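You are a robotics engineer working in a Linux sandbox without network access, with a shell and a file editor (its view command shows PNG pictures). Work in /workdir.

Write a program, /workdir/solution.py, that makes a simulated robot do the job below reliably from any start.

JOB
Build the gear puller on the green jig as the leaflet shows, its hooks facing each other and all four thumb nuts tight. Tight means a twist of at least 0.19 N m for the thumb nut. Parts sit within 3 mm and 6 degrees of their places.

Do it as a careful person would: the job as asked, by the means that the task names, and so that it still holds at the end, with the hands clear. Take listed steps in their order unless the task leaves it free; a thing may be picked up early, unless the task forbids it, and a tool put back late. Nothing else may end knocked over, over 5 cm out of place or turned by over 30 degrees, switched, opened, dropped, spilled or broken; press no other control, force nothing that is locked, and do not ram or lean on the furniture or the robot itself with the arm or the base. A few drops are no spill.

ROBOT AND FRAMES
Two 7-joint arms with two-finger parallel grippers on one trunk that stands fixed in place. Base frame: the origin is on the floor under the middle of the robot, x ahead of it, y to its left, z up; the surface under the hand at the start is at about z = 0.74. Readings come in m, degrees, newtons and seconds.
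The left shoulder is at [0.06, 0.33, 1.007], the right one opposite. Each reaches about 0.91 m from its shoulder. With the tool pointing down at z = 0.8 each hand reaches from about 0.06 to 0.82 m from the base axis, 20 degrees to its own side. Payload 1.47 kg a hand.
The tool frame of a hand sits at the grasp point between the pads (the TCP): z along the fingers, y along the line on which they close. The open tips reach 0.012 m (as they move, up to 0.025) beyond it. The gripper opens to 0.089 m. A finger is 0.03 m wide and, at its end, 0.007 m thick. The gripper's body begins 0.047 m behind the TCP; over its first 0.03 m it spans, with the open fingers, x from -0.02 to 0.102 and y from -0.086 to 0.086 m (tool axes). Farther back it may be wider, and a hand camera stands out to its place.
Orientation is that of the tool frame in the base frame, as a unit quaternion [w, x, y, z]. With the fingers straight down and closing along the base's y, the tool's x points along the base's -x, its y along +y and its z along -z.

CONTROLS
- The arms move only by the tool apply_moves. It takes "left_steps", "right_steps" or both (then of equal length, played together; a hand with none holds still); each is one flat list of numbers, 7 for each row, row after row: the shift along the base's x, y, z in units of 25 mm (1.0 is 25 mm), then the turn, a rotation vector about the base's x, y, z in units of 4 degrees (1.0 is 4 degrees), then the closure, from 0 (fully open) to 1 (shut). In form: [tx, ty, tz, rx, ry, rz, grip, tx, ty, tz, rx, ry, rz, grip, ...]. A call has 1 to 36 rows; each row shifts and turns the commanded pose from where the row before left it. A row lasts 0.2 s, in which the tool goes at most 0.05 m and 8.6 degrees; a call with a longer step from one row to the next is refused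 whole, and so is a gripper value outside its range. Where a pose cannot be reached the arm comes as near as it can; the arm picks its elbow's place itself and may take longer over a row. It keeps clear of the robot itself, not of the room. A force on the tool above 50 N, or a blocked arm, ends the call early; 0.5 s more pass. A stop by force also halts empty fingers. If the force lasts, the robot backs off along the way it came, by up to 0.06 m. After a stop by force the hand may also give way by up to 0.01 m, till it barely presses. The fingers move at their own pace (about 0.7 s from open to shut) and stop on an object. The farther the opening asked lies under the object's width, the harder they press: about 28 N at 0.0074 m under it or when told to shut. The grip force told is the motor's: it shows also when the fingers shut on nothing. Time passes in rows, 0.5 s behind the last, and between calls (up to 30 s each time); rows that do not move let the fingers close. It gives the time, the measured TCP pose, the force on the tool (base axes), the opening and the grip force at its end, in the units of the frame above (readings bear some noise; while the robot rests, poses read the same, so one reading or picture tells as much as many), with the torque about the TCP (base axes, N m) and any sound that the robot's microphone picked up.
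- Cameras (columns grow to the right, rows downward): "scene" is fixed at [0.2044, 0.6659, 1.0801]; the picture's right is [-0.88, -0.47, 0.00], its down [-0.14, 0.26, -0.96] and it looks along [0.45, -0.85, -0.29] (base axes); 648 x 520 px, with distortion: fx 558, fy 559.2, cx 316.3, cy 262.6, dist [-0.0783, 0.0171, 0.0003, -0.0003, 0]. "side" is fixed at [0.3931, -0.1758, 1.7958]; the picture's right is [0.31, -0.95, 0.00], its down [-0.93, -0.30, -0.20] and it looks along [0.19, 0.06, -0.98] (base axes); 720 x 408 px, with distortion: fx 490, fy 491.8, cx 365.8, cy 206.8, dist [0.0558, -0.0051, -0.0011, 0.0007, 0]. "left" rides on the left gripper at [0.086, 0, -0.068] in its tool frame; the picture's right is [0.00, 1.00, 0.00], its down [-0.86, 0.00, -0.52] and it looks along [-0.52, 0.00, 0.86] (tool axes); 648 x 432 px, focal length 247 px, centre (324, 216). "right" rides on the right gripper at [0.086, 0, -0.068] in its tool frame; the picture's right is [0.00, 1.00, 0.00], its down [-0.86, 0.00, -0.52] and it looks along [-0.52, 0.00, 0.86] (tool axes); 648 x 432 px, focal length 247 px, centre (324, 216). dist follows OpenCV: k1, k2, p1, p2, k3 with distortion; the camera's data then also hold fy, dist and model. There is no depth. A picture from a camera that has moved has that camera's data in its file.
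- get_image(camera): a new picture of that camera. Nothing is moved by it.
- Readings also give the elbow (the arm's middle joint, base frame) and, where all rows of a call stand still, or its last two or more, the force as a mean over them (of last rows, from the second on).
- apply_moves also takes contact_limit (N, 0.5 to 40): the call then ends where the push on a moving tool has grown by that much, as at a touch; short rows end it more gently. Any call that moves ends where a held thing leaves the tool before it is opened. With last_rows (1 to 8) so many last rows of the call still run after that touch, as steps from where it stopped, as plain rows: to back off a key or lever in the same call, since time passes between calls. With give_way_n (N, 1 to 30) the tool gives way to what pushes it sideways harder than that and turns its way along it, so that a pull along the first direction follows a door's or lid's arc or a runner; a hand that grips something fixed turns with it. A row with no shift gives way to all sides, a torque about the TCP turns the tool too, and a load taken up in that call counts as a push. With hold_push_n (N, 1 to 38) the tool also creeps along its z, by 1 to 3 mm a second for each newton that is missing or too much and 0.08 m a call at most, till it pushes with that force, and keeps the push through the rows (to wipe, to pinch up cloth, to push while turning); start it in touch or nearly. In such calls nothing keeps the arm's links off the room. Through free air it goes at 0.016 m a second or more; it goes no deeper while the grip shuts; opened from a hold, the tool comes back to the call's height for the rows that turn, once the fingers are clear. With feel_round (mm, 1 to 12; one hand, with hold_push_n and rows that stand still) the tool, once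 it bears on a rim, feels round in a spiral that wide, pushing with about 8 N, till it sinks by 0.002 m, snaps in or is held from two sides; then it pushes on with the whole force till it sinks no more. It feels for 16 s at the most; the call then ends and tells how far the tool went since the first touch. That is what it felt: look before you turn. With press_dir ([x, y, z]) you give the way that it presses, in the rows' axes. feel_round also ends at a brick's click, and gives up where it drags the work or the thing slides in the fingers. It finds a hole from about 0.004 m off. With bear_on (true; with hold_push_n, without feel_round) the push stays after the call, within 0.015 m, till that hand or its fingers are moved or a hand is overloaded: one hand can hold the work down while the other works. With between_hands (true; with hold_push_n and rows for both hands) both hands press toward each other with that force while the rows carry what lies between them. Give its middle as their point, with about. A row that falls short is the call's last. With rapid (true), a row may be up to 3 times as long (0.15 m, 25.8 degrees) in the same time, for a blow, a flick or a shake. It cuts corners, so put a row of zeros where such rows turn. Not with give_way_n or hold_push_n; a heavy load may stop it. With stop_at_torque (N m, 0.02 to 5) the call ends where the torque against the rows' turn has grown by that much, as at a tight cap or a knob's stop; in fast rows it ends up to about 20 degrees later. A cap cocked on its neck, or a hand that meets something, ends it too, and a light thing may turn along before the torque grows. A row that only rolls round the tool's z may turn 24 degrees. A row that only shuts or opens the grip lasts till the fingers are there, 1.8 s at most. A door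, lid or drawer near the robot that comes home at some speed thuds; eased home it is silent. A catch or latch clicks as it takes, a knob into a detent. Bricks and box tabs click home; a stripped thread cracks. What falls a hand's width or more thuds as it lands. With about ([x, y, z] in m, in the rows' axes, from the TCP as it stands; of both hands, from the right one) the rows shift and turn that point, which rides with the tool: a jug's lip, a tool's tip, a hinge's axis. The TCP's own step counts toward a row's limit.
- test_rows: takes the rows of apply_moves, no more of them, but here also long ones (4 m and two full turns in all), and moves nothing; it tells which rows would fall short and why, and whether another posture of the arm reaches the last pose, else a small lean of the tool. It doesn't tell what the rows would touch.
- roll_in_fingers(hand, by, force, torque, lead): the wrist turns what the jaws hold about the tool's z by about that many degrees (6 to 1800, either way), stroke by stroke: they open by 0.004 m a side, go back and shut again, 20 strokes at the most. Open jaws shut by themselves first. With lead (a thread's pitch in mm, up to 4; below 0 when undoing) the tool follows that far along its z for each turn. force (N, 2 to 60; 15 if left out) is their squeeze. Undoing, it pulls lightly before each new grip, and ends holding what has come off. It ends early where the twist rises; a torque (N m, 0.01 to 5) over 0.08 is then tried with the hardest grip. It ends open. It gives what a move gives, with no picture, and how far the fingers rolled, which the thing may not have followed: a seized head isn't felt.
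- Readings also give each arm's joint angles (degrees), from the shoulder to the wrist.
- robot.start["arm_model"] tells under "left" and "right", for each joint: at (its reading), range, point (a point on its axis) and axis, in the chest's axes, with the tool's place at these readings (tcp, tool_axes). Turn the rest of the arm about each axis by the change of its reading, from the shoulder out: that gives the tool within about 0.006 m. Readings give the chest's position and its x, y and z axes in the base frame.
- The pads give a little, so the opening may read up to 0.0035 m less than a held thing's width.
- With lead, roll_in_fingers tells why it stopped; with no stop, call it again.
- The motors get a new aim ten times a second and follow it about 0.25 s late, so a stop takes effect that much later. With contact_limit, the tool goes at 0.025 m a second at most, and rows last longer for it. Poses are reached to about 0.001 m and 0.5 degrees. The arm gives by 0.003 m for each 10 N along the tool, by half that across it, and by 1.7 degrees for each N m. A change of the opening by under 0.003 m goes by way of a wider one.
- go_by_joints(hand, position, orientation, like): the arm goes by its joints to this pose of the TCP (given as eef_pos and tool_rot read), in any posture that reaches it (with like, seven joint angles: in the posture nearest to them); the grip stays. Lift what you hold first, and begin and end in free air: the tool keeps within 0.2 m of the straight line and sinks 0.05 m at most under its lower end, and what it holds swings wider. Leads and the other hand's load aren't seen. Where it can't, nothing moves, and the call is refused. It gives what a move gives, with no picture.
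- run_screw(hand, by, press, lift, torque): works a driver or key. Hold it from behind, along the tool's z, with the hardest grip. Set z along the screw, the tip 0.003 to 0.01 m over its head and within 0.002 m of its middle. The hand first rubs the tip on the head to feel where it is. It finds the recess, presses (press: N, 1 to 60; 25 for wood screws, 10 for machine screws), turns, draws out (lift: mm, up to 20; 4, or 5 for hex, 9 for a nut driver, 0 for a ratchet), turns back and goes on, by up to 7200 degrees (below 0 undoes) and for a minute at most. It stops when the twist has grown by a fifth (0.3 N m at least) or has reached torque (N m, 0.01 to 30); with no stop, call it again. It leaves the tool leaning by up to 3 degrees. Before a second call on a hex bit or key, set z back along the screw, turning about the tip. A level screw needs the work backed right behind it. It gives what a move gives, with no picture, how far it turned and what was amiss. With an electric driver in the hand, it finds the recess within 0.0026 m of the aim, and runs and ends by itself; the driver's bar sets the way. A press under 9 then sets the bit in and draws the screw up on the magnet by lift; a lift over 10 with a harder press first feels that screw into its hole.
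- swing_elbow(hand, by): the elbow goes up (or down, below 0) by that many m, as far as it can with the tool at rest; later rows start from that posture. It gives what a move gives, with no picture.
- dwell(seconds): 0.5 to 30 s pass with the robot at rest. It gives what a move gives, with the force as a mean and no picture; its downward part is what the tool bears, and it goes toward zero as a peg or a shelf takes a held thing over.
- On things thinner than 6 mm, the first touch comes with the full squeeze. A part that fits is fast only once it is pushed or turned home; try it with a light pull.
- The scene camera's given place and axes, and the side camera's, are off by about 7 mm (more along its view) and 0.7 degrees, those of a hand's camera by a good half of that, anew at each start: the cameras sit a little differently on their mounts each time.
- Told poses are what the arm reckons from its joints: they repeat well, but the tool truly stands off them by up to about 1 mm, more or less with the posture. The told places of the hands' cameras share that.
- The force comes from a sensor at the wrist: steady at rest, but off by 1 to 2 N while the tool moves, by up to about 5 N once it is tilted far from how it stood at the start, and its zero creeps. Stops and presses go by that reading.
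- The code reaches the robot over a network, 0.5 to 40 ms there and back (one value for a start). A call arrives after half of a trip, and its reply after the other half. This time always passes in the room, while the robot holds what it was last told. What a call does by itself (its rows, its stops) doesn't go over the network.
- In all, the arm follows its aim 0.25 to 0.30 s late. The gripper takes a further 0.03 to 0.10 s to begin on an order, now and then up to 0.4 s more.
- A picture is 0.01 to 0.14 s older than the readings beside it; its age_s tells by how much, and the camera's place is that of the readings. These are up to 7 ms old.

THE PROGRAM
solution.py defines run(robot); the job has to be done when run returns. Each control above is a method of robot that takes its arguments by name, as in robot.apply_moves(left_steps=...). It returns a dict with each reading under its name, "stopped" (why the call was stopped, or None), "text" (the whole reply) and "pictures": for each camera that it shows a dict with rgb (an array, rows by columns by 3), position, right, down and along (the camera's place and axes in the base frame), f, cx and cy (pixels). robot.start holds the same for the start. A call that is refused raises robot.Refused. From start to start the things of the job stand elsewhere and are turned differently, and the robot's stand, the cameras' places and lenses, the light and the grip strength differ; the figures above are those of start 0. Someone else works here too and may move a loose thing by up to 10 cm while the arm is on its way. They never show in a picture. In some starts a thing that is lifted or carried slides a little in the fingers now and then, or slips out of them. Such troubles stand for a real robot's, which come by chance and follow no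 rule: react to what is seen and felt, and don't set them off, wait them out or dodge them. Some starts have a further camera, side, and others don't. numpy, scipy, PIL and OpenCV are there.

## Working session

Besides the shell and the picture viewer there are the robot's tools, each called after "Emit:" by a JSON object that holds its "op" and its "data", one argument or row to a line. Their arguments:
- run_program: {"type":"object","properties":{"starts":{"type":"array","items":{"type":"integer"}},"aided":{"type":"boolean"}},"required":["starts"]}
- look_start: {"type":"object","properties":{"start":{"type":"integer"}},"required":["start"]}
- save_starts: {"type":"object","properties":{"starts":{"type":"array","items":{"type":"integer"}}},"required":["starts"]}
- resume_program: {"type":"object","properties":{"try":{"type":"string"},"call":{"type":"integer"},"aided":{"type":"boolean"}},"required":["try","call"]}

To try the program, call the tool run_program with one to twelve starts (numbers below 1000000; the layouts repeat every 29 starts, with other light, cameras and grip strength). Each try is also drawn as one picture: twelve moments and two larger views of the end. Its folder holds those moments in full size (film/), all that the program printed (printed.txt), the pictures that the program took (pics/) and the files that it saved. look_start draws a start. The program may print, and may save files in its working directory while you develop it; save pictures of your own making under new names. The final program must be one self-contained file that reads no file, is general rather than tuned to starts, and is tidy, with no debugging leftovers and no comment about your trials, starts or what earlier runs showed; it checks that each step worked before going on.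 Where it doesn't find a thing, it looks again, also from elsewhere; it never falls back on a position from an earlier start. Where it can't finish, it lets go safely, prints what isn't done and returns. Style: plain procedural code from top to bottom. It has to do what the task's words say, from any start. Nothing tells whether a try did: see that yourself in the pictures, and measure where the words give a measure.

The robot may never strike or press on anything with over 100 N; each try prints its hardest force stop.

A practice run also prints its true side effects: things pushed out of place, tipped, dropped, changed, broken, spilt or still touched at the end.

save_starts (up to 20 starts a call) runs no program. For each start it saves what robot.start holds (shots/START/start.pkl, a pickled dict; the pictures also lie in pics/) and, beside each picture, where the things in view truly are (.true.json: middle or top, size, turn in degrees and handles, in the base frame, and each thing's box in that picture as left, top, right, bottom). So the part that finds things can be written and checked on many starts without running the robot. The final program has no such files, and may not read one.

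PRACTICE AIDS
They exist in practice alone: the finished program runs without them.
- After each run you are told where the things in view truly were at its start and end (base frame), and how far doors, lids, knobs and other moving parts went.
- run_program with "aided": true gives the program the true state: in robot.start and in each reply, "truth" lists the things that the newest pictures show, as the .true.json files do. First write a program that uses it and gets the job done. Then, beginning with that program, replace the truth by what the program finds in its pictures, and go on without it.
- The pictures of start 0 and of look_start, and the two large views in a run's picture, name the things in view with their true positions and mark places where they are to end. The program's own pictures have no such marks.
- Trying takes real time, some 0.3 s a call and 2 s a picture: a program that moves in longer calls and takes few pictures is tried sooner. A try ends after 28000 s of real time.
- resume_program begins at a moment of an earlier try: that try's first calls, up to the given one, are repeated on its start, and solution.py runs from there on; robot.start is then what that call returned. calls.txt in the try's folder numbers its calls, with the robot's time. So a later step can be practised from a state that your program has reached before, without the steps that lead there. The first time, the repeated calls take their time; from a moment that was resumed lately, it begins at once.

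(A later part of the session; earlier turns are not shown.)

View /tmp/f171.png

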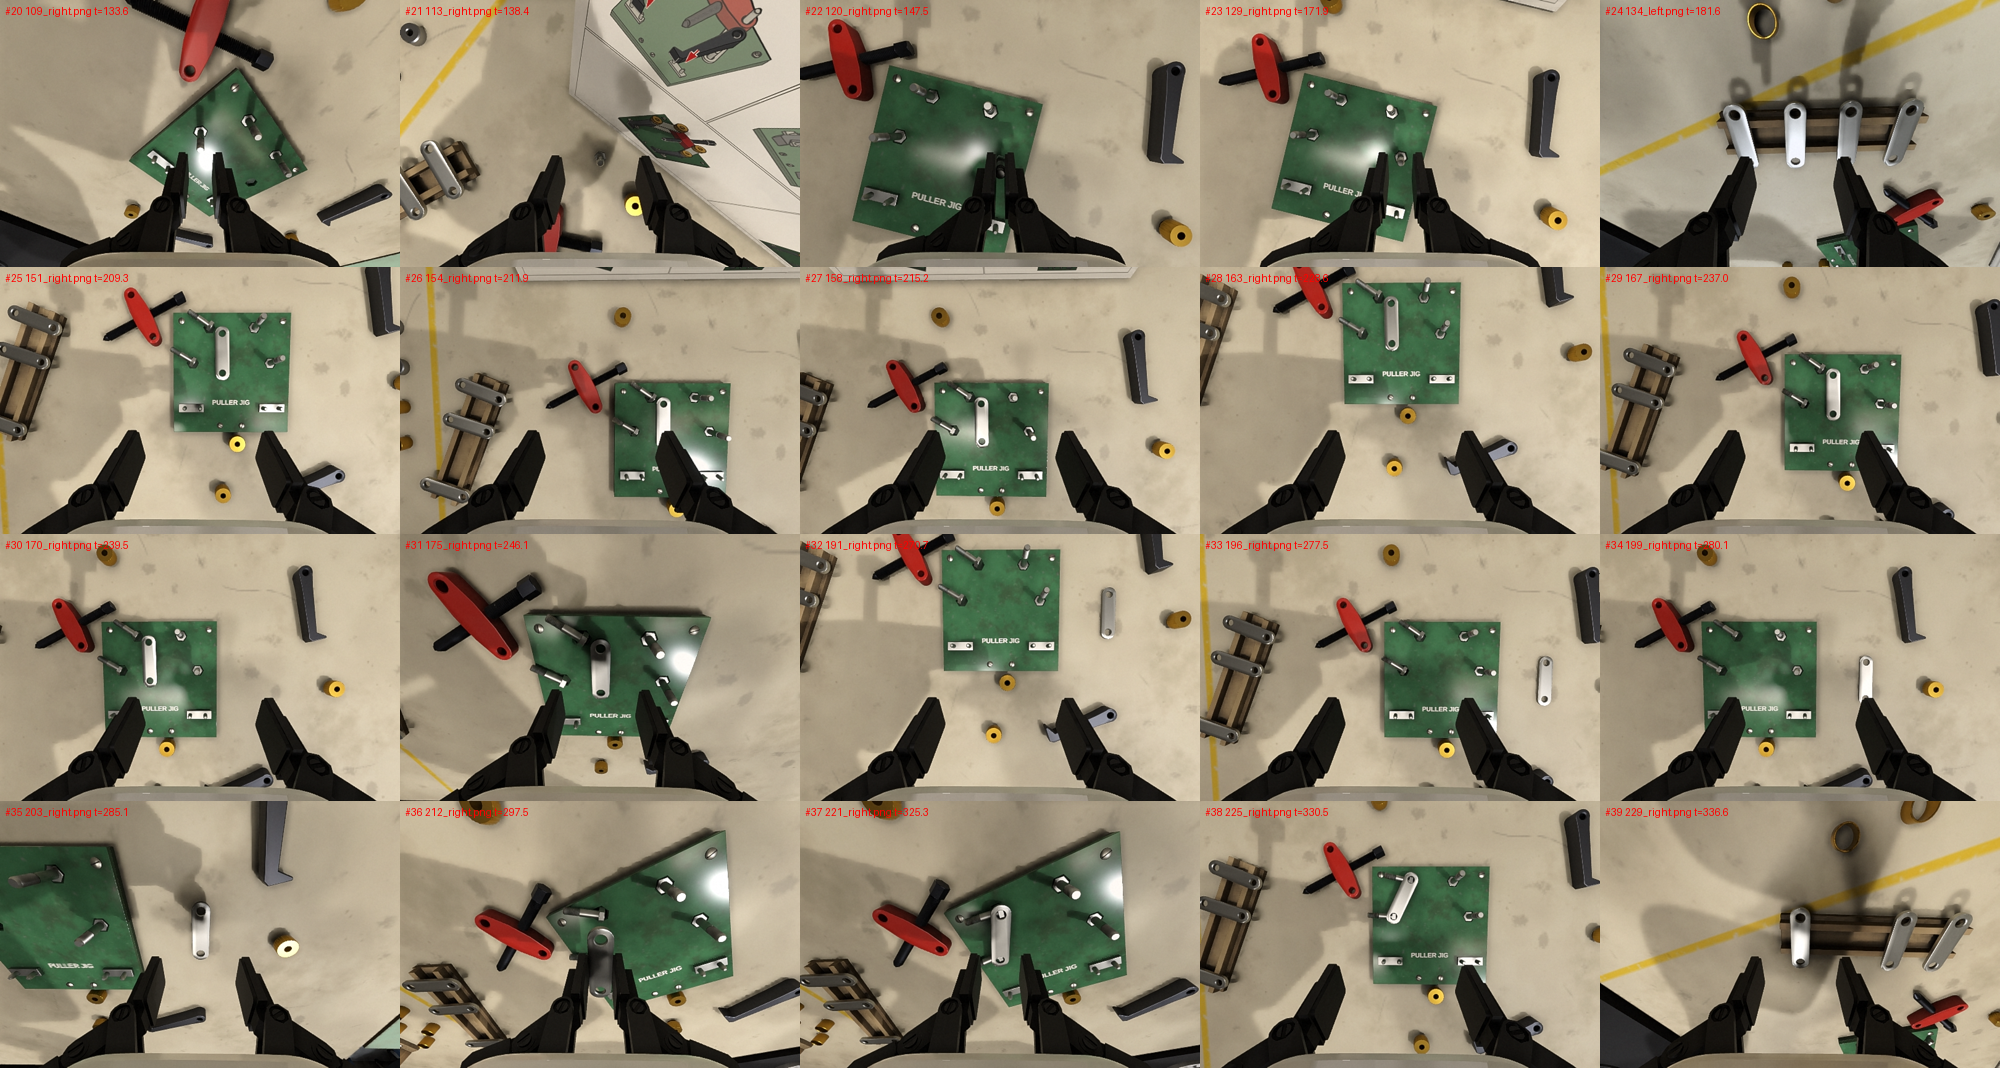

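```bash
cd /workdir && cmp solution.py runs/033_start170/solution.py && echo "same file as in the last batch" && python3 /tmp/lint.py && grep -n "^import\|^from" solution.py && grep -n -c "DBG\|pickle\|truth\|[^_.a-z]open(" solution.py; mkdir -p /tmp/alone && cp solution.py /tmp/alone/ && cd /tmp/alone && python3 -c "import solution; print(callable(solution.run))"
```

```text
same file as in the last batch
unused top []
long []
['        print("Stopped early:", refusal)', '        print("Not done: these parts aren\'t in place:", ", ".join(step["kind"] for step in open_steps(job)))', '        print("Not done: the full twist wasn\'t felt on", loose_nuts, "of the nuts.")']
1:from functools import lru_cache
2:from itertools import product
4:import cv2
5:import numpy as np
6:from scipy import fft
7:from scipy.spatial import ConvexHull
8:from scipy.spatial.distance import cdist
9:from scipy.spatial.transform import Rotation
0
True
```

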